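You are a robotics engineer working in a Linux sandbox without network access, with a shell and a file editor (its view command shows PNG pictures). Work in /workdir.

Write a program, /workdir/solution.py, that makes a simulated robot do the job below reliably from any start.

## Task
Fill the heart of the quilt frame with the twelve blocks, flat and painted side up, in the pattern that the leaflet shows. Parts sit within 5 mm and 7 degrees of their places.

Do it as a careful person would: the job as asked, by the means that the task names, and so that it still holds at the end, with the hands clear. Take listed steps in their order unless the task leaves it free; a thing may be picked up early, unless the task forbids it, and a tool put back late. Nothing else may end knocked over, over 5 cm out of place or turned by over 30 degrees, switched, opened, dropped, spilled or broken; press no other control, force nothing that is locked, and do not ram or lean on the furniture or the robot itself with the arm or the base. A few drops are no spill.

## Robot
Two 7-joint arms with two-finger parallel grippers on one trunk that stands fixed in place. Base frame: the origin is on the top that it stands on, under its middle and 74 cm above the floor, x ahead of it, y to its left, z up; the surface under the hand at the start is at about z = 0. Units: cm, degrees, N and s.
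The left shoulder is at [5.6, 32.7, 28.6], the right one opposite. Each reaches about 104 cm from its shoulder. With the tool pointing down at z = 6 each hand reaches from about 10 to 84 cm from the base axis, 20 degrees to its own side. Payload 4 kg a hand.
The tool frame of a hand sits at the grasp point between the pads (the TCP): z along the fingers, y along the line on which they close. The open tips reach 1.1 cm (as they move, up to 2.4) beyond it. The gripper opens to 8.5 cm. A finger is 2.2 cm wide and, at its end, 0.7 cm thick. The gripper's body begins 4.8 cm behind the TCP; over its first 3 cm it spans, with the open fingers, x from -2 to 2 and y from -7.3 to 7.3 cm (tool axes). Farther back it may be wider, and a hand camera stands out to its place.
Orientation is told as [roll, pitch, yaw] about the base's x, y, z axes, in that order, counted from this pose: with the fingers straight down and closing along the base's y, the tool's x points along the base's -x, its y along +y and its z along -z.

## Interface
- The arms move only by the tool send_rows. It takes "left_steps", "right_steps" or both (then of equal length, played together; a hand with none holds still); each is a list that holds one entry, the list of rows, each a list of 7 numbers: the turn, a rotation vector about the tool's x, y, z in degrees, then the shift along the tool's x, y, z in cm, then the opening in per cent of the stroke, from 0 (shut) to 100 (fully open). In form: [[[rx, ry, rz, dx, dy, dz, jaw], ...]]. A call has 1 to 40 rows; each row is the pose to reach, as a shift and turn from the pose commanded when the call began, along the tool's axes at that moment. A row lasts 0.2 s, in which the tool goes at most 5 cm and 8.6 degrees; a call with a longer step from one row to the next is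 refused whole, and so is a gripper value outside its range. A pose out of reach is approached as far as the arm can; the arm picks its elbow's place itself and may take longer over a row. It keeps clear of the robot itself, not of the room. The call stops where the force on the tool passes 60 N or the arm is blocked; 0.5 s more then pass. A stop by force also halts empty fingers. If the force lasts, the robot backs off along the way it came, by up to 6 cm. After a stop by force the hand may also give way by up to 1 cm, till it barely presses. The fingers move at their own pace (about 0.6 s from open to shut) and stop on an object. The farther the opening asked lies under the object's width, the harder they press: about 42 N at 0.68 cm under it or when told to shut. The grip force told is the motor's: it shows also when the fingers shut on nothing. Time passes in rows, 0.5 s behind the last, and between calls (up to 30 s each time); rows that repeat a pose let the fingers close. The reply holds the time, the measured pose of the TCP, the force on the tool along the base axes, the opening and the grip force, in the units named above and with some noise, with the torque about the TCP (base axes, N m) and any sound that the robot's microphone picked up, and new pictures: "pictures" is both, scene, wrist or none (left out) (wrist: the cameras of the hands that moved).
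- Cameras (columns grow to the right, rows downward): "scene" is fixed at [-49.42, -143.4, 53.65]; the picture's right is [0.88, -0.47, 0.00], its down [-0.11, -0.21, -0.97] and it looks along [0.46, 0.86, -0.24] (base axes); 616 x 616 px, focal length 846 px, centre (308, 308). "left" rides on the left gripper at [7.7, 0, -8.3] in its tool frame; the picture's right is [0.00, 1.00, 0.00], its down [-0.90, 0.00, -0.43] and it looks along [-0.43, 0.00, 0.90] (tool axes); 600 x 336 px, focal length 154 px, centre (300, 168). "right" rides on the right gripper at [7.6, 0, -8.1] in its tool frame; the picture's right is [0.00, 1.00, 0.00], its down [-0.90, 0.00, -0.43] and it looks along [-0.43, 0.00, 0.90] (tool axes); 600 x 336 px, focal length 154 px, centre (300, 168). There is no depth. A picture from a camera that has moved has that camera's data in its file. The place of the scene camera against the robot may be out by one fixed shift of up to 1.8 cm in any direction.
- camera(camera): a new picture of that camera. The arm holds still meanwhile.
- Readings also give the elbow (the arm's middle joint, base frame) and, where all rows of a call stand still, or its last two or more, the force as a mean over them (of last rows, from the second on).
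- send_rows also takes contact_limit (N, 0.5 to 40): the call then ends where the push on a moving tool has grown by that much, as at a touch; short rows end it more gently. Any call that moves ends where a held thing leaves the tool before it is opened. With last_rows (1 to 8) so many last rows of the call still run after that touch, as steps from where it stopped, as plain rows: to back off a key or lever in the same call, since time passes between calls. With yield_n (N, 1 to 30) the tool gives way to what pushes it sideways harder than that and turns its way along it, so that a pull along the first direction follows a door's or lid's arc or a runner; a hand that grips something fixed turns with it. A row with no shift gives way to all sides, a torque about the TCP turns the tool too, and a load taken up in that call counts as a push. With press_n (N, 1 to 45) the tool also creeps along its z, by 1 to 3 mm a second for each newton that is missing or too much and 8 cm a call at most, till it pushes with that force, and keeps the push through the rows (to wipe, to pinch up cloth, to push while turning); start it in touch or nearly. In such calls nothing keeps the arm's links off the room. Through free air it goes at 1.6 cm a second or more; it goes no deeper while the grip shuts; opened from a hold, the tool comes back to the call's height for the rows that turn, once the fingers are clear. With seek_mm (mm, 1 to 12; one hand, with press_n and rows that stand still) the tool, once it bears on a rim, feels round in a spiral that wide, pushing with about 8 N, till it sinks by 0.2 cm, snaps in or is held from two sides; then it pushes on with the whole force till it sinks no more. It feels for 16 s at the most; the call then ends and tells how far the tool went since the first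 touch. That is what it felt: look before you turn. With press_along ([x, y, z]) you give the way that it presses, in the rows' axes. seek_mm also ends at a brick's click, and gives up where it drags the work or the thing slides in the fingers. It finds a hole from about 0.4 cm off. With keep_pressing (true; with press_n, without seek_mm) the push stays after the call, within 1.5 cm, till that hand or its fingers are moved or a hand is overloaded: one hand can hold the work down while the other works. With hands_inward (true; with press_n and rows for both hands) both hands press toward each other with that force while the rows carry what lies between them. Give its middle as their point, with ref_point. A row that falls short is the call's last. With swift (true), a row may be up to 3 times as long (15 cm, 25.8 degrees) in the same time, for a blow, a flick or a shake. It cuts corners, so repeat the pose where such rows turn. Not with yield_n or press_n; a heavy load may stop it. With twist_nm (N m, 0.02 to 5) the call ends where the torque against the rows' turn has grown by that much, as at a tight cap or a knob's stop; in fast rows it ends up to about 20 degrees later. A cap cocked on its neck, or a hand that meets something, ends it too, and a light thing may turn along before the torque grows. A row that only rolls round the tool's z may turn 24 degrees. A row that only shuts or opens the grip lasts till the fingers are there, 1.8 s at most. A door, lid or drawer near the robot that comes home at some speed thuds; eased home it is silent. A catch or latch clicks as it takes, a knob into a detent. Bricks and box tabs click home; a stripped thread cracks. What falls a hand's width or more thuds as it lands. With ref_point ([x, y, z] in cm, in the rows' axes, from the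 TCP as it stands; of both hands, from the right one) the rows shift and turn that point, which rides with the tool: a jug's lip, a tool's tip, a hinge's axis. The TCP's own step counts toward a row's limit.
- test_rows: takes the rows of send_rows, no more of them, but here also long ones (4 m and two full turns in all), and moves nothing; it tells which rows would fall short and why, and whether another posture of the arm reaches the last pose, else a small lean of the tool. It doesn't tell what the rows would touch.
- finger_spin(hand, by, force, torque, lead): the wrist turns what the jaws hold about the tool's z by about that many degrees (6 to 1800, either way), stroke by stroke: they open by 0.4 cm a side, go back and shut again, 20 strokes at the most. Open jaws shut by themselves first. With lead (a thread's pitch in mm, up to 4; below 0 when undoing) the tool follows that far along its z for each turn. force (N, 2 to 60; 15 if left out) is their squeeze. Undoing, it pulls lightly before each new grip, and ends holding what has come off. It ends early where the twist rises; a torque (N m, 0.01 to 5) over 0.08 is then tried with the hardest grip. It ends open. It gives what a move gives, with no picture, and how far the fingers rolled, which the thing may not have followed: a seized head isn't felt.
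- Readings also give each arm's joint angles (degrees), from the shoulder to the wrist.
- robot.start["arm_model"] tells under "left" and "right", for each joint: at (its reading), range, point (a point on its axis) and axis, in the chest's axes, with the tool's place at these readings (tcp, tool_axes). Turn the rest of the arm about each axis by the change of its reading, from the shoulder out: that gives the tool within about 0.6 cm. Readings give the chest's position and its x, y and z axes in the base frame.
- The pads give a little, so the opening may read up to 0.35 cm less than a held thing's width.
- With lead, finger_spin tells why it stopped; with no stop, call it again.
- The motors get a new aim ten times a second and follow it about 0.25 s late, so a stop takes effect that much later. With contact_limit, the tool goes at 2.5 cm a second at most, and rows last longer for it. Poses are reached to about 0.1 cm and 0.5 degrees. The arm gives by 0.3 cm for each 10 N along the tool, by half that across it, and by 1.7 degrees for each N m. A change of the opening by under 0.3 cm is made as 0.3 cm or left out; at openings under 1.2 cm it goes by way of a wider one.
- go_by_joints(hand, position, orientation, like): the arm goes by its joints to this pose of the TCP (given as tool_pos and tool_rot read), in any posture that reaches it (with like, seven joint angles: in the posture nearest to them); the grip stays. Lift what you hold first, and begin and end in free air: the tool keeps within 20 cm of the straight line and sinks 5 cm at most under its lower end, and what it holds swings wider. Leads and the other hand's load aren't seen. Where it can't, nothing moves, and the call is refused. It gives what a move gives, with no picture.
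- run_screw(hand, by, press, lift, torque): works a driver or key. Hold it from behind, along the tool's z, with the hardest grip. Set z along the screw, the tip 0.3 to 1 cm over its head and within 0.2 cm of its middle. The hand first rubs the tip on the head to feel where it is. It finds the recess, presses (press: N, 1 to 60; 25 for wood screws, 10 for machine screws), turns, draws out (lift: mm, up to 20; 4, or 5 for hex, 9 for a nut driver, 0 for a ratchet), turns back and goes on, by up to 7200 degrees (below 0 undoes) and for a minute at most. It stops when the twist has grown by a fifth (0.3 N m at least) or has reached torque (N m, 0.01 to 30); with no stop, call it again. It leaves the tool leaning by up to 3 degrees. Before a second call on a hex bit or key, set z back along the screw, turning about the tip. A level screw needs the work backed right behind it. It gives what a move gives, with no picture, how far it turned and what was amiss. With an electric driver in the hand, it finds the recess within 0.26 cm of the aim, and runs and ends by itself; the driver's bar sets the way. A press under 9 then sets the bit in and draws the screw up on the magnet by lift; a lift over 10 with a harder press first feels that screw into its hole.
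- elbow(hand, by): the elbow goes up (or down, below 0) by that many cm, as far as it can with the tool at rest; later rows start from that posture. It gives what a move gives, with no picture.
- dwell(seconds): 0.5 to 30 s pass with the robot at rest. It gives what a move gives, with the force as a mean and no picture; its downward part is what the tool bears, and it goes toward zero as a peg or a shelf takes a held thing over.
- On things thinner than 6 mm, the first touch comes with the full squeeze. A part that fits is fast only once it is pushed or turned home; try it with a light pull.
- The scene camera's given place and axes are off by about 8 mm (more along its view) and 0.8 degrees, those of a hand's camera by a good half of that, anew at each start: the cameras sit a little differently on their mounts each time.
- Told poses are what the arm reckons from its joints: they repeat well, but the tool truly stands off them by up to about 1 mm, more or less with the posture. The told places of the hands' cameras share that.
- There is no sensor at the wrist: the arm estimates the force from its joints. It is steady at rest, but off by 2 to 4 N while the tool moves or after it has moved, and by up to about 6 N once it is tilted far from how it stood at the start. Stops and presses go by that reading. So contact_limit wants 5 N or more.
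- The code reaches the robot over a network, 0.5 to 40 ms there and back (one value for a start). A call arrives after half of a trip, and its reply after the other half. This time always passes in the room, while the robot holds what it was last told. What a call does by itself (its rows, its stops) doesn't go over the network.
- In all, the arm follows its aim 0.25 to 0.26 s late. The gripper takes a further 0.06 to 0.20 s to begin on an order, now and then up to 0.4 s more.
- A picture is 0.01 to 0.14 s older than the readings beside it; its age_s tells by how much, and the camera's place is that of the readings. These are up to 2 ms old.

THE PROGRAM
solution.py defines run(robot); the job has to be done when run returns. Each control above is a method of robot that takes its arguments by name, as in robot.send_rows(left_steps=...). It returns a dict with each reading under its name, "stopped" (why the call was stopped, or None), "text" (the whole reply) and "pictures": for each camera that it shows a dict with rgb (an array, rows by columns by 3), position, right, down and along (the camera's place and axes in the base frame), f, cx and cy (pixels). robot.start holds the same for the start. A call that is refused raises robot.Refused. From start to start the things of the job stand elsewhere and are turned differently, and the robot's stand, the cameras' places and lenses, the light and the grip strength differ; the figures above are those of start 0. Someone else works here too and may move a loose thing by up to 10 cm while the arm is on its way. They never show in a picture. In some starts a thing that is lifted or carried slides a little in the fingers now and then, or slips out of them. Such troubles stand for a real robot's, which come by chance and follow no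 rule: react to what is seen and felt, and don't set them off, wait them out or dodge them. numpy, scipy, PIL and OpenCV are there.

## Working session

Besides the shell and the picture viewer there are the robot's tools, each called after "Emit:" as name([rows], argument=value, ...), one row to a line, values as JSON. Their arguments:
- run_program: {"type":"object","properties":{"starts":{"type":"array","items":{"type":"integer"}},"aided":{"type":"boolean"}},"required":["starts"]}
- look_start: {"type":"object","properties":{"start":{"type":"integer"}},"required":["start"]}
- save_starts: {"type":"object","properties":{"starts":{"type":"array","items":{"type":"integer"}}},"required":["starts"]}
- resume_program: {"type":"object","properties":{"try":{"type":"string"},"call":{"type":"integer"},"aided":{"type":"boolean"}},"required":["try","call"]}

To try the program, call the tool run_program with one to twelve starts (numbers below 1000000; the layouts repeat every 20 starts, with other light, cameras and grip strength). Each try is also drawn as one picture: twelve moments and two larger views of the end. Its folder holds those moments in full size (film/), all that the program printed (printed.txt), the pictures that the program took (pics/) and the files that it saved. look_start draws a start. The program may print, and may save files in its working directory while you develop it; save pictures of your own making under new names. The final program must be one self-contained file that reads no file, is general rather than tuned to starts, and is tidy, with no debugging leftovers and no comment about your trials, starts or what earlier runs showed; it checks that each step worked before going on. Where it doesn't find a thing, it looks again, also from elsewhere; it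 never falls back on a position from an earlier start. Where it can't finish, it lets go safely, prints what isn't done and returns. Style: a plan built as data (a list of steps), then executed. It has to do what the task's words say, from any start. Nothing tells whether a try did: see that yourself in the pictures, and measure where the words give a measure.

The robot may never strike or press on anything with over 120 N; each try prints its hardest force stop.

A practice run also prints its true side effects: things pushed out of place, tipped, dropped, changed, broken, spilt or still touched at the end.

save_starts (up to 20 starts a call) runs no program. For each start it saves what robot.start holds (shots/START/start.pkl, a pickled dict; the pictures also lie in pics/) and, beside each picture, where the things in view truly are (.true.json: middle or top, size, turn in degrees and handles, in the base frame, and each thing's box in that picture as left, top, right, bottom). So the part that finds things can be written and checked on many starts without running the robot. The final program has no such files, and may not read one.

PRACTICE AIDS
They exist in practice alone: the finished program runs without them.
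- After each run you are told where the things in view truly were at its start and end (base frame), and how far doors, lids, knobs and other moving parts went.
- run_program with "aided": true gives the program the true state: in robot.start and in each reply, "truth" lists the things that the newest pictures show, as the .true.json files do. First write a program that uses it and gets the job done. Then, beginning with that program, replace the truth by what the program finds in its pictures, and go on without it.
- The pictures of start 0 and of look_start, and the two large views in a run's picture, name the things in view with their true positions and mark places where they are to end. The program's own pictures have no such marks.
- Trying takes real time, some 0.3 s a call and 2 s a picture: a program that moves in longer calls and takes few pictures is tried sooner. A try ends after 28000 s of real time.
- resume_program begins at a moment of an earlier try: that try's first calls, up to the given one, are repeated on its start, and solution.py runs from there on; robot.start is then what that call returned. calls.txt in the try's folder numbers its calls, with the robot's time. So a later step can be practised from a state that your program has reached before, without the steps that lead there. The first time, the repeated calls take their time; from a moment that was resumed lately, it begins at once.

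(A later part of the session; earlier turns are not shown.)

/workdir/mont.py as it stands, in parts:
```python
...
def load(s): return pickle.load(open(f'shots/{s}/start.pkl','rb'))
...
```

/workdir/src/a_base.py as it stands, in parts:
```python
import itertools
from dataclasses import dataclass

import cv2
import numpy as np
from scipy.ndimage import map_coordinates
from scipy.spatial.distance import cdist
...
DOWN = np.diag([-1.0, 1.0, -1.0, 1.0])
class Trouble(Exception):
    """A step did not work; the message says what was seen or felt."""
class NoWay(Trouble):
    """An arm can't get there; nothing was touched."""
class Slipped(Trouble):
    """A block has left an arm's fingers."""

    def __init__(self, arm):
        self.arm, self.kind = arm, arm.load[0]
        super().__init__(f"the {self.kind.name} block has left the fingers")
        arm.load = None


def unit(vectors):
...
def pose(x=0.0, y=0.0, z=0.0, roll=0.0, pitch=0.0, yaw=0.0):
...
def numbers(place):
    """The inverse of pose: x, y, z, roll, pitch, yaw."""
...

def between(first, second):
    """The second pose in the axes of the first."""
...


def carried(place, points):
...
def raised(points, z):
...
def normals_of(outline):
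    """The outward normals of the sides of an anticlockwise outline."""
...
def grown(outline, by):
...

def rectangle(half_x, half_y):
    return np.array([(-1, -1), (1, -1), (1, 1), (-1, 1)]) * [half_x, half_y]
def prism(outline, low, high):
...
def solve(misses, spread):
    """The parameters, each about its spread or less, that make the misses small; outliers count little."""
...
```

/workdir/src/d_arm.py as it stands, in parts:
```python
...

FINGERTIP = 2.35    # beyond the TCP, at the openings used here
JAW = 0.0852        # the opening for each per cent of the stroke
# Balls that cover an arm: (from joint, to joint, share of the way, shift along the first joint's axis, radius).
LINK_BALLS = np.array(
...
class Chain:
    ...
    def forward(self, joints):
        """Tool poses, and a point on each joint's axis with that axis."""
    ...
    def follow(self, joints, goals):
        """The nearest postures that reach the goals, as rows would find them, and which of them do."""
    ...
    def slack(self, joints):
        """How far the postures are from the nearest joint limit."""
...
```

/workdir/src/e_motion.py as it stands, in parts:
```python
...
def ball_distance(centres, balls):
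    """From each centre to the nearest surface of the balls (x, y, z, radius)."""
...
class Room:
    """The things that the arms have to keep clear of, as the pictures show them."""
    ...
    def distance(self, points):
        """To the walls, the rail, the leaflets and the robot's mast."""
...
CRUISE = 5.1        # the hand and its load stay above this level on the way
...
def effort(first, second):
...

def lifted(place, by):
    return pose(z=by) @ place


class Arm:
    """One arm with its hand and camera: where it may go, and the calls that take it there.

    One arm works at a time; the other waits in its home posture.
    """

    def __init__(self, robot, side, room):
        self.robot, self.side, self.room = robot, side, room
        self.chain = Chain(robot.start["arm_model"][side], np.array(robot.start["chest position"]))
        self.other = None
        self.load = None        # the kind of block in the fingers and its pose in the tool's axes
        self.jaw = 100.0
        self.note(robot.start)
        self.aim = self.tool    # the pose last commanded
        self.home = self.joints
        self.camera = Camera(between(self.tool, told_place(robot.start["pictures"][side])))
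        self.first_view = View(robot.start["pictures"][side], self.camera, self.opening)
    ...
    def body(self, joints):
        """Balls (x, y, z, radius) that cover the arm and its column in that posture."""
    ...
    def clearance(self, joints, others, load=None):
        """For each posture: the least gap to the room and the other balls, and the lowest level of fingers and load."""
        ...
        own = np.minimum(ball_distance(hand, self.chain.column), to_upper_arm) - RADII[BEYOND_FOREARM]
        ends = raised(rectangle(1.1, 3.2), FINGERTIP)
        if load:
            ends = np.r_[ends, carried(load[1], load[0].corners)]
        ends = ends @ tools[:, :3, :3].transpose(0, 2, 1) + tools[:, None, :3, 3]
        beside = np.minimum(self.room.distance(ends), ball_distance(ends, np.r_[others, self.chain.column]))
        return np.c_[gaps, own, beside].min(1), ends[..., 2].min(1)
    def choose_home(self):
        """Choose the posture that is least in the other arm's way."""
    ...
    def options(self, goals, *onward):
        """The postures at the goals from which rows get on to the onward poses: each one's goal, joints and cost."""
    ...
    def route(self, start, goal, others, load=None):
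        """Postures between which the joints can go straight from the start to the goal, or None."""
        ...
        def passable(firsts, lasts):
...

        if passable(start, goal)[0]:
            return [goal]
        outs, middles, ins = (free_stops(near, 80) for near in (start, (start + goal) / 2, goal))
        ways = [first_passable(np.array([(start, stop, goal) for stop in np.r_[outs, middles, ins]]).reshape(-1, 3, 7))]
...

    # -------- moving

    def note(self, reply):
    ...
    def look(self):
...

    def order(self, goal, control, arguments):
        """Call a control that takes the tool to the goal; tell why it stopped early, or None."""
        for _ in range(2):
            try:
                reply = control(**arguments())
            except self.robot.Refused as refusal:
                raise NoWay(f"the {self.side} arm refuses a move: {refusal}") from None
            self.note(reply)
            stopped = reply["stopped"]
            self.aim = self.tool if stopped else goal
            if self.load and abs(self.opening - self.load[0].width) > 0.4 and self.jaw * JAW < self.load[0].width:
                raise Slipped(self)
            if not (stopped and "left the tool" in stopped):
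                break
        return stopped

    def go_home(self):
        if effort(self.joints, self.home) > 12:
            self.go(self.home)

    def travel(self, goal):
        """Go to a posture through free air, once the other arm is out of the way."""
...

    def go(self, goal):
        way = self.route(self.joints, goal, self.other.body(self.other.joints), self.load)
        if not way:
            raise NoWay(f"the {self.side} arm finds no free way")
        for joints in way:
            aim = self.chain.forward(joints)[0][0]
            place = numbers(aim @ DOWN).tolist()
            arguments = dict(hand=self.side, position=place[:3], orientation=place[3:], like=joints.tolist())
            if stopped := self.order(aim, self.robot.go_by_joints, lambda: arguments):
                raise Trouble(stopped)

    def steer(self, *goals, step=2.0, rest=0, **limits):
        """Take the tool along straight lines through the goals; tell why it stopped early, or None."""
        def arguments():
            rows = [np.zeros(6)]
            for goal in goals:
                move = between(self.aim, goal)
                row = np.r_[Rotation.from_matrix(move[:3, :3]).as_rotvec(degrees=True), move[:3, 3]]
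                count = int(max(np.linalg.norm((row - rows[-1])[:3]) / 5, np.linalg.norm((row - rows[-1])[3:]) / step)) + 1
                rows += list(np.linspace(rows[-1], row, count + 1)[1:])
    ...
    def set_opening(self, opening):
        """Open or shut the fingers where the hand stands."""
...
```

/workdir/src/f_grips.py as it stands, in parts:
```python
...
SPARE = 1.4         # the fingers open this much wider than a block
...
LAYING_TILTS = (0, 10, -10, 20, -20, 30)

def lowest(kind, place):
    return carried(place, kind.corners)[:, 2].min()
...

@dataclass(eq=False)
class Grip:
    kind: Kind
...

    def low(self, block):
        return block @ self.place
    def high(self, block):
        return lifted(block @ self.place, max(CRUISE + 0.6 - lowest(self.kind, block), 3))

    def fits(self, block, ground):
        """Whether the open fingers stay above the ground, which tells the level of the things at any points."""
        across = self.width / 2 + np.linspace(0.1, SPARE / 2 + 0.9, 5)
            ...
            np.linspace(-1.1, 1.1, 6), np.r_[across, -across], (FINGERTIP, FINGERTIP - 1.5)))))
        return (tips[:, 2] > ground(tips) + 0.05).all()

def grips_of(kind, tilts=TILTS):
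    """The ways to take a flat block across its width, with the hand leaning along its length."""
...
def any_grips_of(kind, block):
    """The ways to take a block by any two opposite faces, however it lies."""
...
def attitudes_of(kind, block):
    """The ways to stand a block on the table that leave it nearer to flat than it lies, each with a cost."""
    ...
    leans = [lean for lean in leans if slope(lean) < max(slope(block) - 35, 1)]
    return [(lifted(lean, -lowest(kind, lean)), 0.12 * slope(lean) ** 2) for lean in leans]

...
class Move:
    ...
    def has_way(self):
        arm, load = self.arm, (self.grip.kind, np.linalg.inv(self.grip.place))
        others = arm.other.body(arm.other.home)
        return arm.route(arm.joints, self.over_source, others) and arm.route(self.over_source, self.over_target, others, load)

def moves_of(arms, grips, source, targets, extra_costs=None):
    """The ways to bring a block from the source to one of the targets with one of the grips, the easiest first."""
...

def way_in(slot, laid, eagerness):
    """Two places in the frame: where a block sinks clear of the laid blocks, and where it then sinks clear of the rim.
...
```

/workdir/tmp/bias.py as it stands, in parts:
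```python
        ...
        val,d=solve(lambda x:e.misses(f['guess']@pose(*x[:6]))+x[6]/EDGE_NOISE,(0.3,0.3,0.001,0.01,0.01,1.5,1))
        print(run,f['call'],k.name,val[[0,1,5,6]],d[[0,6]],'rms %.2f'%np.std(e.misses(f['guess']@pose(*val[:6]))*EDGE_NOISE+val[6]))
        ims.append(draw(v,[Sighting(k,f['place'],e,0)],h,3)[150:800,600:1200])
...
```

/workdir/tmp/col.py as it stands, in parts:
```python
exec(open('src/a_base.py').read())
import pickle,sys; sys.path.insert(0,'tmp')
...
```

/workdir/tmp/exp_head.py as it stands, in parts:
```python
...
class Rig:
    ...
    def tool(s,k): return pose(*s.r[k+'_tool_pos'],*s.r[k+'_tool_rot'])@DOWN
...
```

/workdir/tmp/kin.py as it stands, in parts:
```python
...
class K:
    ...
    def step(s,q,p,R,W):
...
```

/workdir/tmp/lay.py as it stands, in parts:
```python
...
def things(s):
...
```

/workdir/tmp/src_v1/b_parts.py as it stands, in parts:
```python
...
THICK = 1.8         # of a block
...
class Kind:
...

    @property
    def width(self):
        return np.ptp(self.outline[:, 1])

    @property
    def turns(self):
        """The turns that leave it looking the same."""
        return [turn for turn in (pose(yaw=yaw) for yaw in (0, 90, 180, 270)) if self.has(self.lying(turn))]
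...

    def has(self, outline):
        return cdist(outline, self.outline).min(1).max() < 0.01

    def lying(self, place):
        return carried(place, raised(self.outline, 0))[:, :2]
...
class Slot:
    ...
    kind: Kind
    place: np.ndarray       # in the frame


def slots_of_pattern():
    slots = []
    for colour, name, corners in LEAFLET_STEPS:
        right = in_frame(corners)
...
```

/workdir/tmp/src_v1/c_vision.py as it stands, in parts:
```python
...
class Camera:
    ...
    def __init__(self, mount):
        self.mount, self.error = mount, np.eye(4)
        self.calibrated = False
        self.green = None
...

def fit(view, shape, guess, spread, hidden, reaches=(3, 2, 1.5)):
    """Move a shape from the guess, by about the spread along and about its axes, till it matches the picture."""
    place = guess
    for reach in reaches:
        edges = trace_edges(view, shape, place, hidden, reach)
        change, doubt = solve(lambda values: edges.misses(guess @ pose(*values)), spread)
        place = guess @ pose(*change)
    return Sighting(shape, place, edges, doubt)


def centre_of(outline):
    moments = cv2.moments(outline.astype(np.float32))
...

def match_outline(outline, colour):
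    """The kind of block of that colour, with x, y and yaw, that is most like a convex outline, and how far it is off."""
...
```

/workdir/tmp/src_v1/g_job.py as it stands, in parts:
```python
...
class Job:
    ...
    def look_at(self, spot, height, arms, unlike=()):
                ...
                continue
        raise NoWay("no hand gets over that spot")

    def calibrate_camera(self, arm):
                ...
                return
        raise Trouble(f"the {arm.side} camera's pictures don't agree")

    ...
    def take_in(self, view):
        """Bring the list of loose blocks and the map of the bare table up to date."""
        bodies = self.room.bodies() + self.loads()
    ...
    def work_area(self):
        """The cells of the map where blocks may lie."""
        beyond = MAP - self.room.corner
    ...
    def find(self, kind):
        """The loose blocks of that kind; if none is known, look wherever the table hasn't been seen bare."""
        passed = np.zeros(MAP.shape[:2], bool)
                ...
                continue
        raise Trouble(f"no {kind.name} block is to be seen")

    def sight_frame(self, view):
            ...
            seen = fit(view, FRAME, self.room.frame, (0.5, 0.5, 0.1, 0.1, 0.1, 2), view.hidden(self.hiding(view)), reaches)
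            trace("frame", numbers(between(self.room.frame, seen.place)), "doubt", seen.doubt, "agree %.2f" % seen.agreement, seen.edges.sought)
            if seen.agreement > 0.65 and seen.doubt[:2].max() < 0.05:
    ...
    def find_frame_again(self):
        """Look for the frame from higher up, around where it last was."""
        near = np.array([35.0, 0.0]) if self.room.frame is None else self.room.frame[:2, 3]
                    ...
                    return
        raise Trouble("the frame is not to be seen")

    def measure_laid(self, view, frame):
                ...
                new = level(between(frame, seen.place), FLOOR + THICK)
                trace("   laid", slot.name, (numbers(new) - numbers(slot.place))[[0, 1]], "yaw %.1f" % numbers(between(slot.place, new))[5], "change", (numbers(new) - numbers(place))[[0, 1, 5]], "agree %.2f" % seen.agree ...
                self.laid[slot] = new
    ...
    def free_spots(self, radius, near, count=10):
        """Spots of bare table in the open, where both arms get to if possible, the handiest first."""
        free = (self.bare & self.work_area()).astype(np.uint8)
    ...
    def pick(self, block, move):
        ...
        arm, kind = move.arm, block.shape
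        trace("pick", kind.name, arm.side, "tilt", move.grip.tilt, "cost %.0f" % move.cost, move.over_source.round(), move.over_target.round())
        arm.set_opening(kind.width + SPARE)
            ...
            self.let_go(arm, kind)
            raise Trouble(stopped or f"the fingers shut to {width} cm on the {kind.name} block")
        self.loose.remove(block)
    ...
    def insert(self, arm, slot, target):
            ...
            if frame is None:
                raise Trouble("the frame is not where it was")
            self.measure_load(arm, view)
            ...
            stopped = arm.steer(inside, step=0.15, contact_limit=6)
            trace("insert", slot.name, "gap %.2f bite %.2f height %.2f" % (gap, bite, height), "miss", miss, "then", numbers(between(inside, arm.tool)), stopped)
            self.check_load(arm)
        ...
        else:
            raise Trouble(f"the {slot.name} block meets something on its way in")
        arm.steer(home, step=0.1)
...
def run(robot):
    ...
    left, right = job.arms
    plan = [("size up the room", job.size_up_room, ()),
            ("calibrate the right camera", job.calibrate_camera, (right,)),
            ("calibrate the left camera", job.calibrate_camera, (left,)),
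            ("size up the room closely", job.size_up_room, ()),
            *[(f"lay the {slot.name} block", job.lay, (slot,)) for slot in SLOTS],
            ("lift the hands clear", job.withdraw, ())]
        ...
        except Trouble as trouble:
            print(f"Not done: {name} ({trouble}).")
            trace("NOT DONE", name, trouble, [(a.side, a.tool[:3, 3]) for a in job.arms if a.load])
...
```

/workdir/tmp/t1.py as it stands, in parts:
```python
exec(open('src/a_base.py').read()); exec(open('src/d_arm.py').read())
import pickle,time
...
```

```bash
cd /workdir && cp src/g_job.py tmp/src_v1/g_job_old.py && mv src/kin.py tmp/kin_old.py && python3 - <<'E'
import re
def sub(path, old, new):
    s=open(path).read(); assert s.count(old)==1,(path,old,s.count(old)); open(path,'w').write(s.replace(old,new))
sub('src/a_base.py','''    """A block has left an arm's fingers."""

    def __init__(self, arm):
        self.arm, self.kind = arm, arm.load[0]
        super().__init__(f"the {self.kind.name} block has left the fingers")
        arm.load = None
''','''    """A block has left the fingers, about over that spot."""

    def __init__(self, kind, spot):
        super().__init__(f"the {kind.name} block has left the fingers")
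        self.kind, self.spot = kind, spot
''')
sub('src/a_base.py','''def between(first''','''def lifted(place, by):
    return pose(z=by) @ place


def level(place, z):
    """The same x, y and yaw, lying flat at the level z."""
    x, y, _, _, _, yaw = numbers(place)
    return pose(x, y, z, yaw=yaw)


def slope(place):
    """The angle between a pose's z axis and the vertical."""
    return np.degrees(np.arccos(np.clip(place[2, 2], -1, 1)))


def apart(first, second):
    return np.linalg.norm(first[:2, 3] - second[:2, 3])


def between(first''')
sub('src/b_parts.py','''    def lying(self, place):''','''    def like(self, place, other):
        """The pose that looks the same as the place and is turned most like the other."""
        return max((place @ turn for turn in self.turns), key=lambda same: np.trace(between(same, other)))

    def lowest(self, place):
        return carried(place, self.corners)[:, 2].min()

    def lying(self, place):''')
sub('src/c_vision.py','''def fit(view, shape, guess, spread, hidden, reaches=(3, 2, 1.5)):
    """Move a shape from the guess, by about the spread along and about its axes, till it matches the picture."""
    place = guess
    for reach in reaches:
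        edges = trace_edges(view, shape, place, hidden, reach)
        change, doubt = solve(lambda values: edges.misses(guess @ pose(*values)), spread)
        place = guess @ pose(*change)
    return Sighting(shape, place, edges, doubt)
''','''NEAR, WIDE = (3, 2, 1.5), (9, 6, 3, 1.5)       # the reaches of a fit's rounds


def fit_in_all(views, shape, guess, spread, hiddens, reaches):
    """Move a shape from the guess, by about the spread along and about its axes, till it matches the pictures."""
    place = guess
    for reach in reaches:
        traced = [trace_edges(view, shape, place, hidden, reach) for view, hidden in zip(views, hiddens)]
        change, doubt = solve(lambda values: np.concatenate([edges.misses(guess @ pose(*values)) for edges in traced]), spread)
        place = guess @ pose(*change)
    return [Sighting(shape, place, edges, doubt) for edges in traced]


def fit(view, shape, guess, spread, hidden, reaches=NEAR):
    return fit_in_all([view], shape, guess, spread, [hidden], reaches)[0]
''')
p='src/e_motion.py'
sub(p,'''def lifted(place, by):
    return pose(z=by) @ place
''','''def ends_of(tools, load):
    """The corners of the fingertips and of the block between them, for each pose of the tool."""
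    ends = raised(rectangle(1.1, 3.2), FINGERTIP)
    if load:
        ends = np.r_[ends, carried(load.block(np.eye(4)), load.kind.corners)]
    return ends @ tools[:, :3, :3].transpose(0, 2, 1) + tools[:, None, :3, 3]
''')
sub(p,'''        ends = raised(rectangle(1.1, 3.2), FINGERTIP)
        if load:
            ends = np.r_[ends, carried(load[1], load[0].corners)]
        ends = ends @ tools[:, :3, :3].transpose(0, 2, 1) + tools[:, None, :3, 3]
        beside''','''        ends = ends_of(tools, load)
        beside''')
sub(p,"self.load = None        # the kind of block in the fingers and its pose in the tool's axes","self.load = None        # the grip on the block in the fingers")
sub(p,'''        if passable(start, goal)[0]:
            return [goal]
''','''        if end_gaps[1] < 0.3:
            return None
        if passable(start, goal)[0]:
            return [goal]
''')
sub(p,'''    # -------- moving
''','''    def legs(self, start, goal):
        """The straight way of the joints between two postures, in parts along which the tool goes nearly straight too."""
        path = self.chain.forward(np.linspace(start, goal, 13))[0][:, :3, 3]
        bulge = np.linalg.norm(path - np.linspace(path[0], path[-1], 13), axis=1).max()
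        if bulge < 12 and path[:, 2].min() > path[[0, -1], 2].min() - 3:
            return [goal]
        return self.legs(start, (start + goal) / 2) + self.legs((start + goal) / 2, goal)

    def reaches(self, goal):
        """Whether rows can take the tool to a goal nearby."""
        joints, reached = self.chain.follow(self.joints, goal)
        return reached[0] and self.chain.slack(joints)[0] > 1 and self.clearance(joints, self.other.body(self.other.joints))[0][0] > -0.5

    # -------- moving
''')
s=open(p).read()
a=s.index('    def order(self'); b=s.index('    def go_home(self')
s=s[:a]+'''    def order(self, goal, control, arguments):
        """Call a control that takes the tool to the goal; tell why it stopped early, or None.

        The robot may report a lost block only in the call after the one whose readings showed it; that call is made again.
        """
        for _ in range(2):
            try:
                reply = control(**arguments())
            except self.robot.Refused as refusal:
                raise NoWay(f"the {self.side} arm refuses a move: {refusal}") from None
            self.note(reply)
            stopped = reply["stopped"]
            self.aim = self.tool if stopped else goal
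            if self.load and self.opening < self.load.width - 0.45:
                lost, self.load = self.load, None
                raise Slipped(lost.kind, lost.block(self.tool)[:2, 3])
            if not (stopped and "left the tool" in stopped):
                break
        return stopped

'''+s[b:]
a=s.index('    def go(self'); b=s.index('    def steer(self')
s=s[:a]+'''    def go(self, goal):
        self.rise()
        way = self.route(self.joints, goal, self.other.body(self.other.joints), self.load)
        if not way:
            raise NoWay(f"the {self.side} arm finds no free way")
        for joints in [joints for leg in zip([self.joints, *way], way) for joints in self.legs(*leg)]:
            aim = self.chain.forward(joints)[0][0]
            place = numbers(aim @ DOWN).tolist()
            arguments = dict(hand=self.side, position=place[:3], orientation=place[3:], like=joints.tolist())
            if stopped := self.order(aim, self.robot.go_by_joints, lambda: arguments):
                raise Trouble(stopped)

    def rise(self, spare=0.6):
        """Lift the fingers and their load to where they pass over everything on the table."""
        lack = CRUISE + spare - ends_of(self.aim[None], self.load)[..., 2].min()
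        if lack > 0.5 and (stopped := self.steer(lifted(self.aim, lack), step=1.5)):
            raise Trouble(stopped)

'''+s[b:]
open(p,'w').write(s)
p='src/f_grips.py'
s=open(p).read()
a=s.index('def lowest(kind'); b=s.index('@dataclass(eq=False)\nclass Grip')
s=s[:a]+s[b:]
s=s.replace('lowest(self.kind, block)','self.kind.lowest(block)').replace('-lowest(kind, lean)','-kind.lowest(lean)')
s=s.replace('''    def low(self, block):''','''    def block(self, tool):
        return tool @ np.linalg.inv(self.place)

    def low(self, block):''')
s=s.replace('''        arm, load = self.arm, (self.grip.kind, np.linalg.inv(self.grip.place))
        others = arm.other.body(arm.other.home)
        return arm.route(arm.joints, self.over_source, others) and arm.route(self.over_source, self.over_target, others, load)''','''        arm, others = self.arm, self.arm.other.body(self.arm.other.home)
        return arm.route(arm.joints, self.over_source, others) and arm.route(self.over_source, self.over_target, others, self.grip)''')
s=s.replace('''def way_in(''','''def touching(point, tool):
    """The pose, turned like the tool, in which the shut fingertips rest on a level face around the point."""
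    tips = raised(rectangle(1.1, 0.7), SHUT_FINGERTIP) @ tool[:3, :3].T
    bearing = np.average(tips, 0, np.exp((tips[:, 2].min() - tips[:, 2]) / 0.1))
    return pose(*(point - [*bearing[:2], tips[:, 2].min()] - tool[:3, 3])) @ tool


def way_in(''')
open(p,'w').write(s)
sub('src/d_arm.py',"FINGERTIP = 2.35    # beyond the TCP, at the openings used here\n","FINGERTIP = 2.35    # beyond the TCP, at the openings used here\nSHUT_FINGERTIP = 2.39\n")
E
rm src/g_job.py
cat > src/g_survey.py <<'E'


# ---------------------------------------------------------------- what lies where

@dataclass(eq=False)
class Block:
    """A block that lies flat on the table."""
    kind: Kind
    place: np.ndarray
    grain: float = np.inf       # of the picture that showed it


@dataclass(eq=False)
class Stray:
    """A block that may lie anyhow near a spot."""
    kind: Kind
    spot: np.ndarray
    tries: int = 0


class Survey:
    """What is known of the table, and the looking that keeps it up to date."""

    def __init__(self, room, arms):
        self.room, self.arms = room, arms
        self.overviews = [arm.first_view for arm in arms]
        self.loose = []
        self.strays = []
        self.laid = {}          # for each filled slot, its block's place in the frame
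        self.bare = np.zeros(MAP.shape[:2], bool)       # where the table has been seen bare

    def look_at(self, spot, height, arms, earlier=()):
        """Take a picture from above a spot, if possible with the hand turned otherwise than for the earlier ones."""
        ways = np.array(list(itertools.product(range(0, 360, 45), (-10, -2, 6, 14), (-16, -8, 0, 8, 16))))
        goals = [pose(*spot, height, yaw=yaw) @ pose(ahead, aside) @ DOWN for yaw, ahead, aside in ways]
        askew = 0.8 * (ways[:, 1] - 4) ** 2 + 0.4 * ways[:, 2] ** 2
        for view in earlier:
            askew += 8 * np.maximum(80 - abs((ways[:, 0] - numbers(view.tool @ DOWN)[5] + 180) % 360 - 180), 0)
        choices = []
        for arm in arms:
            which, joints, costs = arm.options(goals)
            choices += zip(costs + askew[which] + 0.4 * effort(joints, arm.joints), itertools.repeat(arm), joints)
        for _, arm, joints in sorted(choices, key=lambda choice: choice[0])[:60:10]:
            with suppress(NoWay):
                arm.travel(joints)
                return arm.look()
        raise NoWay("no hand gets over that spot")

    # -------- the room and the cameras

    def find_furniture(self, views):
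        self.room.corner = find_corner(views)
        self.room.leaflets = find_leaflets(views, self.room.corner)
        if self.room.frame is None:
            self.room.frame = find_frame(views, self.room.bodies())
        trace("room", self.room.corner, [numbers(l)[[0, 1, 5]] for l in self.room.leaflets], None if self.room.frame is None else numbers(self.room.frame)[[0, 1, 5]], len(self.loose))

    def size_up_room(self):
        """Find the walls, the leaflets and the frame, and a place for each arm to wait in."""
        self.find_furniture(self.overviews)
        for arm in self.arms:
            arm.choose_home()

    def calibrate_camera(self, arm):
        """Look at the same things from several sides, and work out how the hand's camera sits on its mount."""
        base = arm.chain.shoulder[:2]
        middle = np.array([35.0, 0.0]) if self.room.frame is None else self.room.frame[:2, 3]
        outward = unit(middle - base)
        reach = np.clip(np.linalg.norm(middle - base) - 6, 36, 52)
        views = []
        for farther, aside, height in ((-10, 0, 21), (2, 11, 16), (2, -11, 16), (8, 0, 19), (-8, -12, 15), (-8, 12, 15), (14, 8, 17)):
            with suppress(NoWay):
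                views.append(self.look_at(base + outward * (reach + farther) + outward[::-1] * [-aside, aside], height, [arm], views[-2:]))
                self.overviews.append(views[-1])
                self.find_furniture(self.overviews)
                if len(views) >= 3 and all([self.refine_camera(arm, views) for _ in range(3)][1:]):
                    return
        raise Trouble(f"the {arm.side} camera's pictures don't agree")

    def refine_camera(self, arm, views):
        sightings = [seen for view in views for seen in find_blocks(view, self.room.bodies())]
        for view in views if self.room.frame is not None else []:
            if apart(view.eye, self.room.frame) < 35:
                seen = fit(view, FRAME, self.room.frame, (1, 1, 1, 1, 1, 3), view.hidden(self.room.bodies()[1:]), WIDE)
                if seen.agreement > 0.7 and seen.edges.sought > 60:
                    seen.place = level(seen.place, 0)
                    sightings.append(seen)
        groups = gather(sightings, 2.2 if arm.camera.calibrated else 3.5)
        doubt = calibrate(arm.camera, groups)
        arm.camera.calibrated = doubt.max() < 0.15
        for group in groups:
            if group[0].shape is FRAME:
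                self.room.frame = group[0].place
        trace("calibrated", arm.side, numbers(arm.camera.error), doubt, [(g[0].shape is FRAME, len(g)) for g in groups if g[0].shape is FRAME], len(groups))
        return arm.camera.calibrated

    def take_stock(self):
        """Go through the pictures again with the calibrated cameras."""
        self.size_up_room()
        self.room.doubt = 0.2
        if all(self.sight_frame(view) is None for view in reversed(self.overviews)):
            self.find_frame_again()
        for view in self.overviews:
            self.take_in(view)

    # -------- the frame and the blocks in it

    def leaflets(self):
        return [leaflet_corners(foot) for foot in self.room.leaflets]

    def loads(self):
        return [carried(arm.load.block(arm.tool), arm.load.kind.corners) for arm in self.arms if arm.load]

    def sight_frame(self, view):
        """The frame's pose as this picture has it, which takes out what the arm is off by in this posture; or None."""
        if self.room.frame is None:
            return None
        laid = [carried(self.room.frame @ place, slot.kind.corners) for slot, place in self.laid.items()]
        hidden = view.hidden(self.leaflets() + self.loads() + laid)
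        for reaches in (NEAR, WIDE):
            seen = fit(view, FRAME, self.room.frame, (0.5, 0.5, 0.1, 0.1, 0.1, 2), hidden, reaches)
            trace("frame", numbers(between(self.room.frame, seen.place)), "doubt", seen.doubt[[0, 1, 5]], "agree %.2f" % seen.agreement, seen.edges.sought)
            if seen.agreement > 0.65 and seen.doubt[:2].max() < 0.05:
                self.room.frame = level(seen.place, 0)
                return seen.place
        return None

    def find_frame_again(self):
        """Look for the frame from higher up, around where it last was."""
        near = np.array([35.0, 0.0]) if self.room.frame is None else self.room.frame[:2, 3]
        views = []
        for shift in ((0, 0), (0, 10), (0, -10), (-10, 0), (0, 35), (0, -35), (0, 60)):
            with suppress(NoWay):
                views.append(self.look_at(near + shift, 20, self.arms, views[-1:]))
                if (frame := find_frame(views, self.leaflets() + self.loads())) is not None:
                    self.room.frame = frame
                if self.sight_frame(views[-1]) is not None:
                    return
        raise Trouble("the frame is not to be seen")

    def check_laid(self, view, frame):
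        """Measure the blocks in the frame and take those that lie amiss for strays; give the slots that are seen to be right."""
        hidden, right = view.hidden(self.loads()), []
        for slot, place in list(self.laid.items()):
            seen = fit(view, slot.kind, frame @ place, (0.15, 0.15, 0.02, 0.05, 0.05, 2), hidden, (2.5, 1.5))
            if seen.grain > 0.16 or seen.edges.sought < 20:
                continue
            new = level(between(frame, seen.place), FLOOR + THICK)
            trace("   laid", slot.name, (numbers(new) - numbers(slot.place))[[0, 1]], "yaw %.1f" % numbers(between(slot.place, new))[5], "change", (numbers(new) - numbers(place))[[0, 1, 5]], "agree %.2f" % seen.agreement, seen.edges.sought, "doubt %.3f" % seen.doubt[:2].max())
            if seen.agreement > 0.7 and seen.doubt[:2].max() < 0.04:
                self.laid[slot] = new
                right.append(slot)
            if seen.agreement < 0.45 or not slot.holds(self.laid[slot]):
                self.distrust(slot)
        return [slot for slot in right if slot in self.laid]

    def distrust(self, slot):
        trace("DISTRUST", slot.name)
        self.strays.append(Stray(slot.kind, (self.room.frame @ self.laid.pop(slot))[:2, 3]))

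    def inspect(self):
        """Look at the heart from several sides till every block has been seen to lie right; tell whether all do."""
        unseen, views = set(SLOTS), []
        while unseen and len(views) < 5 and not self.strays:
            spot = np.mean([(self.room.frame @ slot.place)[:2, 3] for slot in unseen], 0)
            views.append(self.look_at(spot, 13, self.arms, views[-2:]))
            if (frame := self.sight_frame(views[-1])) is None:
                self.find_frame_again()
            else:
                unseen -= set(self.check_laid(views[-1], frame))
        for slot in unseen if not self.strays else ():
            self.distrust(slot)
        return not self.strays

    # -------- the blocks on the table

    def take_in(self, view):
        """Bring the list of loose blocks and the map of the bare table up to date."""
        bodies = self.room.bodies() + self.loads()
        self.bare |= view.chart("table", 0, bodies) > 0.5
        table = view.colours["table"] & ~view.hidden(bodies)

        def gone(block):
            column, row = np.round(view.pixels(block.place[:3, 3])).astype(int)
            patch = table[max(row - 1, 0):max(row + 2, 0), max(column - 1, 0):max(column + 2, 0)]
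            return view.grain(block.place[:3, 3]) < 0.3 and patch.sum() > 7

        self.loose = [block for block in self.loose if not gone(block)]
        for seen in find_blocks(view, bodies):
            known = [block for block in self.loose if apart(block.place, seen.place) < 2.2]
            if all(seen.grain < 1.3 * block.grain or apart(block.place, seen.place) > 1 for block in known):
                self.loose = [block for block in self.loose if block not in known] + [Block(seen.shape, seen.place, seen.grain)]

    def look_again(self, arm, block):
        """Look at a block from over it; give it as it now lies, or None if it is no longer there as it was."""
        view = arm.look()
        self.take_in(view)
        kind, hidden = block.kind, view.hidden(self.room.bodies())
        found = [other for other in self.loose if other.kind is kind and apart(other.place, block.place) < 1.2]
        self.loose = [other for other in self.loose if other not in found]
        guess = kind.like(found[0].place, block.place) if found else block.place
        seen = fit(view, kind, guess, (0.3, 0.3, 0.02, 0.01, 0.01, 4), hidden)
        change = numbers(between(block.place, seen.place))
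        trace("block", kind.name, numbers(seen.place)[[0, 1, 5]], "off", change[[0, 1, 5]], "agree %.2f" % seen.agreement, seen.edges.sought, "doubt", seen.doubt[[0, 1, 5]])
        if seen.agreement < 0.65 or seen.doubt[:2].max() > 0.12:
            self.strays.append(Stray(kind, block.place[:2, 3]))
            return None
        self.loose.append(Block(kind, level(seen.place, THICK), seen.grain))
        return self.loose[-1] if abs(change[5]) < 8 else None

    def work_area(self):
        """The cells of the map where blocks may lie."""
        beyond = MAP - self.room.corner
        area = (beyond[..., 0] > -80) & (beyond[..., 1] > -105) & (beyond.max(-1) < 0)
        return area & (self.room.distance(raised(MAP, 1.0)) > 0) & (self.room.height(raised(MAP, 3.0)) > 0)

    def find(self, kind):
        """The loose blocks of that kind; if none is known, look wherever the table hasn't been seen bare."""
        passed = np.zeros(MAP.shape[:2], bool)
        for count in range(14):
            if blocks := [block for block in self.loose if block.kind is kind]:
                return blocks
            unknown = self.work_area() & ~self.bare & ~passed
            spot = MAP.reshape(-1, 2)[np.argmax(cv2.GaussianBlur(unknown.astype(np.float32), (0, 0), 5 / CELL) * unknown)]
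            passed |= np.linalg.norm(MAP - spot, axis=-1) < 11
            trace("search", kind.name, spot)
            with suppress(NoWay):
                self.take_in(self.look_at(spot, 17 + count % 3 * 2, self.arms))
        self.bare[:] = False
        raise Trouble(f"no {kind.name} block is to be seen")

    def relief(self, without=None):
        """The frame and the blocks that are known to lie flat."""
        frame = self.room.frame
        prisms = [(block.kind.lying(block.place), THICK, block.kind.colour, "wood") for block in self.loose if block is not without]
        prisms += [(carried(frame, raised(BORDER, 0))[:, :2], RIM, "dark", "dark"), (carried(frame, raised(HEART, 0))[:, :2], FLOOR, "wood", "wood")]
        return Relief(prisms + [(slot.kind.lying(frame @ place), FLOOR + THICK, slot.kind.colour, "wood") for slot, place in self.laid.items()])

    def free_spots(self, radius, near, count):
        """Spots of bare table in the open, where both arms get to if possible, the handiest first."""
        free = self.bare & self.work_area() & (self.relief().level(MAP) == 0)
        for stray in self.strays:
            free &= np.linalg.norm(MAP - stray.spot, axis=-1) > 5
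        width = cv2.distanceTransform(free.astype(np.uint8), cv2.DIST_L2, 5) * CELL
        costs = 0.3 * np.linalg.norm(MAP - near, axis=-1) + 4 * np.maximum(14 - self.room.distance(raised(MAP, 12.0)), 0)
        for arm in self.arms:
            costs += np.maximum(abs(np.linalg.norm(MAP - arm.chain.shoulder[:2], axis=-1) - 48) - 16, 0)
        costs = np.where(width > radius, costs + 3 * np.maximum(radius + 3 - width, 0), np.inf)
        spots = []
        while len(spots) < count and np.isfinite(costs.min()):
            spots.append(MAP.reshape(-1, 2)[np.argmin(costs)])
            costs[np.linalg.norm(MAP - spots[-1], axis=-1) < 8] = np.inf
        return spots

    def locate(self, stray):
        """Look at a stray from several sides; give its pose, or None if it lies flat on the table or is not there."""
        kind, views = stray.kind, []

        def refined(guess, bodies):
            sightings = fit_in_all(views, kind, guess, (0.5, 0.5, 0.5, 8, 8, 8), [view.hidden(bodies) for view in views], (5, 3, 1.5))
            shares = sorted(seen.agreement for seen in sightings)
            trace("   refined", numbers(guess), numbers(sightings[0].place), np.array(shares), sightings[0].doubt)
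            return sightings[0].place if shares[-2] > 0.65 and sightings[0].doubt[:3].max() < 0.1 else None

        def flat(place):
            return place is not None and slope(place) < 5 and abs(place[2, 3] - THICK) < 0.35

        def doubtful(block):
            return block.kind is kind and np.linalg.norm(block.place[:2, 3] - stray.spot) < STRAY_RANGE

        for height in (15, 16, 14):
            views.append(self.look_at(stray.spot, height, self.arms, views))
            if np.linalg.norm(stray.spot - self.room.frame[:2, 3]) < 20:
                self.sight_frame(views[-1])
            self.take_in(views[-1])
            if len(views) > 1:
                self.loose = [block for block in self.loose if not doubtful(block) or flat(refined(block.place, self.room.bodies()))]
                if sum(thing.kind is kind for thing in [*self.loose, *self.laid]) >= sum(slot.kind is kind for slot in SLOTS):
                    return None
        rough = find_stray(kind, stray.spot, views, self.relief(), self.leaflets())
        if rough is None:
            return None
        place = refined(rough, self.leaflets()) if slope(rough) < 50 else None
        if flat(place):
            self.loose.append(Block(kind, level(place, THICK)))
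            return None
        return rough if place is None else place
E
cat > src/h_job.py <<'E'


# ---------------------------------------------------------------- the job

ROUNDS = 30         # of work on one slot
SETBACKS = 7        # that are borne on one slot
SQUEEZE = 1.0       # the fingers are told to shut this far under a block's width


class Job:
    """The handling of the blocks."""

    def __init__(self, robot):
        self.room = Room()
        left, right = self.arms = [Arm(robot, side, self.room) for side in ("left", "right")]
        left.other, right.other = right, left
        self.survey = Survey(self.room, self.arms)
        self.setbacks = 0

    # -------- taking and putting

    def pick(self, arm, grip, place):
        """From over a block, take it and lift it."""
        kind, low = grip.kind, grip.low(place)
        stopped = arm.steer(low @ pose(z=-1.5)) or arm.steer(low, step=0.3, contact_limit=8)
        if not stopped:
            arm.set_opening(grip.width - SQUEEZE)
        width = arm.opening
        trace("gripped", width, numbers(between(low, arm.tool)))
        if stopped or abs(width - grip.width) > 0.3:
            self.survey.strays.append(Stray(kind, place[:2, 3]))
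            self.let_go(arm, grip.width + SPARE)
            raise Trouble(stopped or f"the fingers shut to {width} cm on the {kind.name} block")
        # A square is counted so that its x axis runs between the fingers, like that of the others.
        turn = max(kind.turns, key=lambda turn: abs((turn @ grip.place)[1, 1]))
        arm.load = Grip(kind, turn @ grip.place, grip.width, grip.cost)
        arm.rise()

    def fetch(self, block, move):
        """Take a loose block over the move's target; tell whether it lay as the move expected."""
        arm, grip = move.arm, move.grip
        trace("fetch", grip.kind.name, arm.side, "lean %.0f" % slope(grip.place @ DOWN), "cost %.0f" % move.cost, move.over_source.round(), move.over_target.round())
        arm.set_opening(grip.width + SPARE)
        arm.travel(move.over_source)
        block = self.survey.look_again(arm, block)
        if block is None or not grip.fits(block.place, self.survey.relief(block)):
            return False
        self.survey.loose.remove(block)
        self.pick(arm, grip, block.place)
        arm.travel(move.over_target)
        return True

    @staticmethod
    def let_go(arm, opening):
        """Open the fingers and draw them back."""
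        arm.load = None
        arm.set_opening(opening)
        arm.steer(arm.aim @ pose(z=-1.8), step=0.6)

    def set_down(self, arm, target):
        """From over a target on the table, put the block in the fingers there."""
        grip = arm.load
        arm.steer(lifted(grip.low(target), 0.04), step=0.3, contact_limit=6)
        place = grip.block(arm.tool)
        trace("set down", grip.kind.name, numbers(place))
        self.let_go(arm, grip.width + SPARE)
        if slope(place) < 3 and place[2, 3] < THICK + 0.3:
            self.survey.loose.append(Block(grip.kind, level(place, THICK)))
        else:
            self.survey.strays.append(Stray(grip.kind, place[:2, 3]))
        arm.rise()

    def places_on_table(self, kind, near, count):
        spots = self.survey.free_spots(kind.radius + 1.5, near[:2, 3], count)
        return [pose(*spot, yaw=yaw) for spot in spots for yaw in range(0, 360, 45)]

    def put_away(self, arm):
        """Put the block in the fingers on a free spot of the table."""
        grip = arm.load
        block = grip.block(arm.tool)
        upright = pose() if slope(block) < 30 else pose(*-block[:3, 3]) @ block
        targets = [place @ lifted(upright, -grip.kind.lowest(upright)) for place in self.places_on_table(grip.kind, block, 6)]
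        which, joints, costs = arm.options([grip.high(target) for target in targets], [grip.low(target) for target in targets])
        for i in np.argsort(costs + 0.5 * effort(joints, arm.joints))[:48:6]:
            with suppress(NoWay):
                arm.travel(joints[i])
                return self.set_down(arm, targets[which[i]])
        raise NoWay(f"there is no free spot for the {grip.kind.name} block")

    # -------- sliding with the fingertips

    def hover_to_slide(self, top, shifts):
        """Take a hand over a block's top, ready for the first of the shifts that one can make: the arm, its touch and the shift."""
        touches = np.array([touching(top, pose(pitch=tilt, yaw=yaw) @ DOWN) for yaw in range(0, 360, 20) for tilt in (0, 12, -12, 25, -25, 40)])
        for shift in shifts:
            choices = []
            for arm in self.arms:
                which, joints, costs = arm.options(lifted(touches, max(CRUISE + 1.5 - top[2], 2)), touches, shift @ touches)
                choices += zip(costs + 0.3 * effort(joints, arm.joints) + 600 * (1 + touches[which, 2, 2]), itertools.repeat(arm), joints, which)
            for _, arm, joints, which in sorted(choices, key=lambda choice: choice[0])[:30:6]:
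                with suppress(NoWay):
                    arm.travel(joints)
                    trace("slide", arm.side, top, (shift @ touches[which] - touches[which])[:3, 3], "lean %.0f" % slope(touches[which] @ DOWN))
                    return arm, touches[which], shift
        raise NoWay("no hand gets at the block")

    @staticmethod
    def press(arm, touch):
        """Lower the shut fingertips on a block; tell how much higher than expected they meet it."""
        arm.set_opening(0)
        stopped = arm.steer(lifted(touch, 1.0), step=0.5, contact_limit=8) or arm.steer(lifted(touch, -0.12), step=0.12, contact_limit=8)
        trace("press %.2f" % (arm.tool[2, 3] - touch[2, 3]), bool(stopped))
        return arm.tool[2, 3] - touch[2, 3] if stopped else 0.0

    def slide(self, arm, touch, shift):
        """Move a block along under the fingertips."""
        pressing = lifted(touch, self.press(arm, touch) - 0.35)
        arm.steer(pressing, step=0.15)
        arm.steer(shift @ pressing, step=0.3, contact_limit=9)
        trace("slid", (arm.tool - touch)[:3, 3])
        arm.steer(lifted(arm.aim, 1.5), step=0.75)

    def shifts_into_the_open(self, kind, place, relief):
        """The short, straight ways to slide a block that end where a hand gets around it best, the best first."""
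        columns = np.concatenate([arm.chain.column for arm in self.arms])
        points, top = carried(place, kind.skin), kind.top(place)
        grips = grips_of(kind, (0,)) if slope(place) < 10 else any_grips_of(kind, place)[::5]

        def openness(points):
            return np.minimum(self.room.distance(points), ball_distance(points, columns))

        def overlap(points):
            return np.maximum(relief.level(points) - points[..., 2] - 0.25, 0).mean(-1).max()

        scored = []
        for way, length in itertools.product(raised(COMPASS[::5], 0), (1.5, 3, 6)):
            swept = points + np.linspace(0.5, length, 8)[:, None, None] * way
            shift, end = pose(*length * way), top + length * way
            if (overlap(swept) <= overlap(points) + 0.002 and openness(swept).min() > min(openness(points).min(), 1) - 0.1
                    and swept[..., 0].min() > self.room.corner[0] - 78):
                fitting = np.mean([grip.fits(shift @ place, relief) for grip in grips] or [0])
                scored.append((min(openness(end[None] + [0, 0, 9])[0], 14) + 6 * np.sqrt(fitting) - 0.1 * length, shift))
        return [shift for _, shift in sorted(scored, key=lambda entry: -entry[0])[:24:2]]

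    def draw_out(self, block):
        """Slide a loose block that the fingers can't get around into the open."""
        kind = block.kind
        arm, touch, shift = self.hover_to_slide(kind.top(block.place), self.shifts_into_the_open(kind, block.place, self.survey.relief(block)))
        arm.set_opening(kind.width + SPARE)
        if now := self.survey.look_again(arm, block):
            self.slide(arm, pose(*(kind.top(now.place) - kind.top(block.place))) @ touch, shift)
            now.place, now.grain = shift @ now.place, np.inf
            arm.rise(2)
            arm.set_opening(kind.width + SPARE)
            self.survey.take_in(arm.look())

    # -------- laying

    @staticmethod
    def measure_load(arm, view):
        """Measure how the block sits in the fingers, where it may have slid."""
        grip, hidden = arm.load, view.hidden(margin=3)
        guess = grip.block(arm.tool)
        firm = fit(view, grip.kind, guess, (0.3, 0.1, 0.05, 0.2, 0.5, 1.5), hidden)
        slid = fit(view, grip.kind, guess, (1.0, 0.1, 0.3, 0.3, 8, 1.5), hidden, WIDE)
        for seen in (firm, slid): trace("load", numbers(between(guess, seen.place)), "doubt", seen.doubt[[0, 2, 4]], "agree %.2f" % seen.agreement, seen.edges.sought, "rms %.2f" % np.sqrt(np.mean(np.minimum(seen.edges.misses(seen.place) ** 2, 9))))
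        seen = slid if slid.agreement > firm.agreement + 0.15 else firm
        if seen.agreement < 0.6:
            raise Trouble(f"the {grip.kind.name} block doesn't sit in the fingers as it should")
        grip.place = between(seen.place, arm.tool)

    def insert(self, arm, slot):
        """From over its slot, lower the block in the fingers beside the laid ones, push it up to them and sink it."""
        kind, grip, survey = slot.kind, arm.load, self.survey
        for eagerness in (1, 1.4, 0.6):
            view = arm.look()
            if (frame := survey.sight_frame(view)) is None:
                survey.find_frame_again()
                raise Trouble("the frame is not where it was")
            self.measure_load(arm, view)
            survey.check_laid(view, frame)
            if survey.strays:
                raise Trouble("a block in the frame lies amiss")
            turn = between(frame @ slot.place, kind.like(frame @ slot.place, grip.block(arm.tool)))
            first, second, last = (frame @ place @ turn for place in (
                *way_in(slot, [other.kind.lying(place) for other, place in survey.laid.items()], eagerness), slot.place))
            if not arm.reaches(grip.low(last)) or grip.bite < 0.25:
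                raise Trouble(f"the hand can't lay the {kind.name} block from here")
            deep = all(grip.fits(place, survey.relief()) for place in (second, last))
            height = 0.04 if deep else min(grip.bite + 0.08, RIM - FLOOR - 0.1)
            over_rim = RIM - FLOOR + 0.3
            arm.steer(grip.low(lifted(first, THICK + 0.4)), step=0.5)
            stopped = arm.steer(grip.low(lifted(first, over_rim)), step=0.25, contact_limit=7)
            if not stopped:
                arm.steer(grip.low(lifted(second, over_rim)), step=0.15, contact_limit=7)
                stopped = arm.steer(grip.low(lifted(second, height)), step=0.15, contact_limit=7)
            trace("insert", slot.name, "bite %.2f height %.2f" % (grip.bite, height), "miss", numbers(between(lifted(second, height), grip.block(arm.tool))), stopped)
            if not stopped or grip.block(arm.tool)[2, 3] < last[2, 3] + height + 0.05:
                break
            arm.rise()
        else:
            raise Trouble(f"the {slot.name} block meets something on its way in")
        if deep:
            arm.steer(grip.low(lifted(last, height)), step=0.1, contact_limit=7)
        place = level(between(frame, grip.block(arm.tool) @ np.linalg.inv(turn)), FLOOR + THICK)
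        survey.laid[slot] = place
        self.let_go(arm, grip.width + 0.6)
        self.press_home(arm, slot, frame @ place)

    def press_home(self, arm, slot, place):
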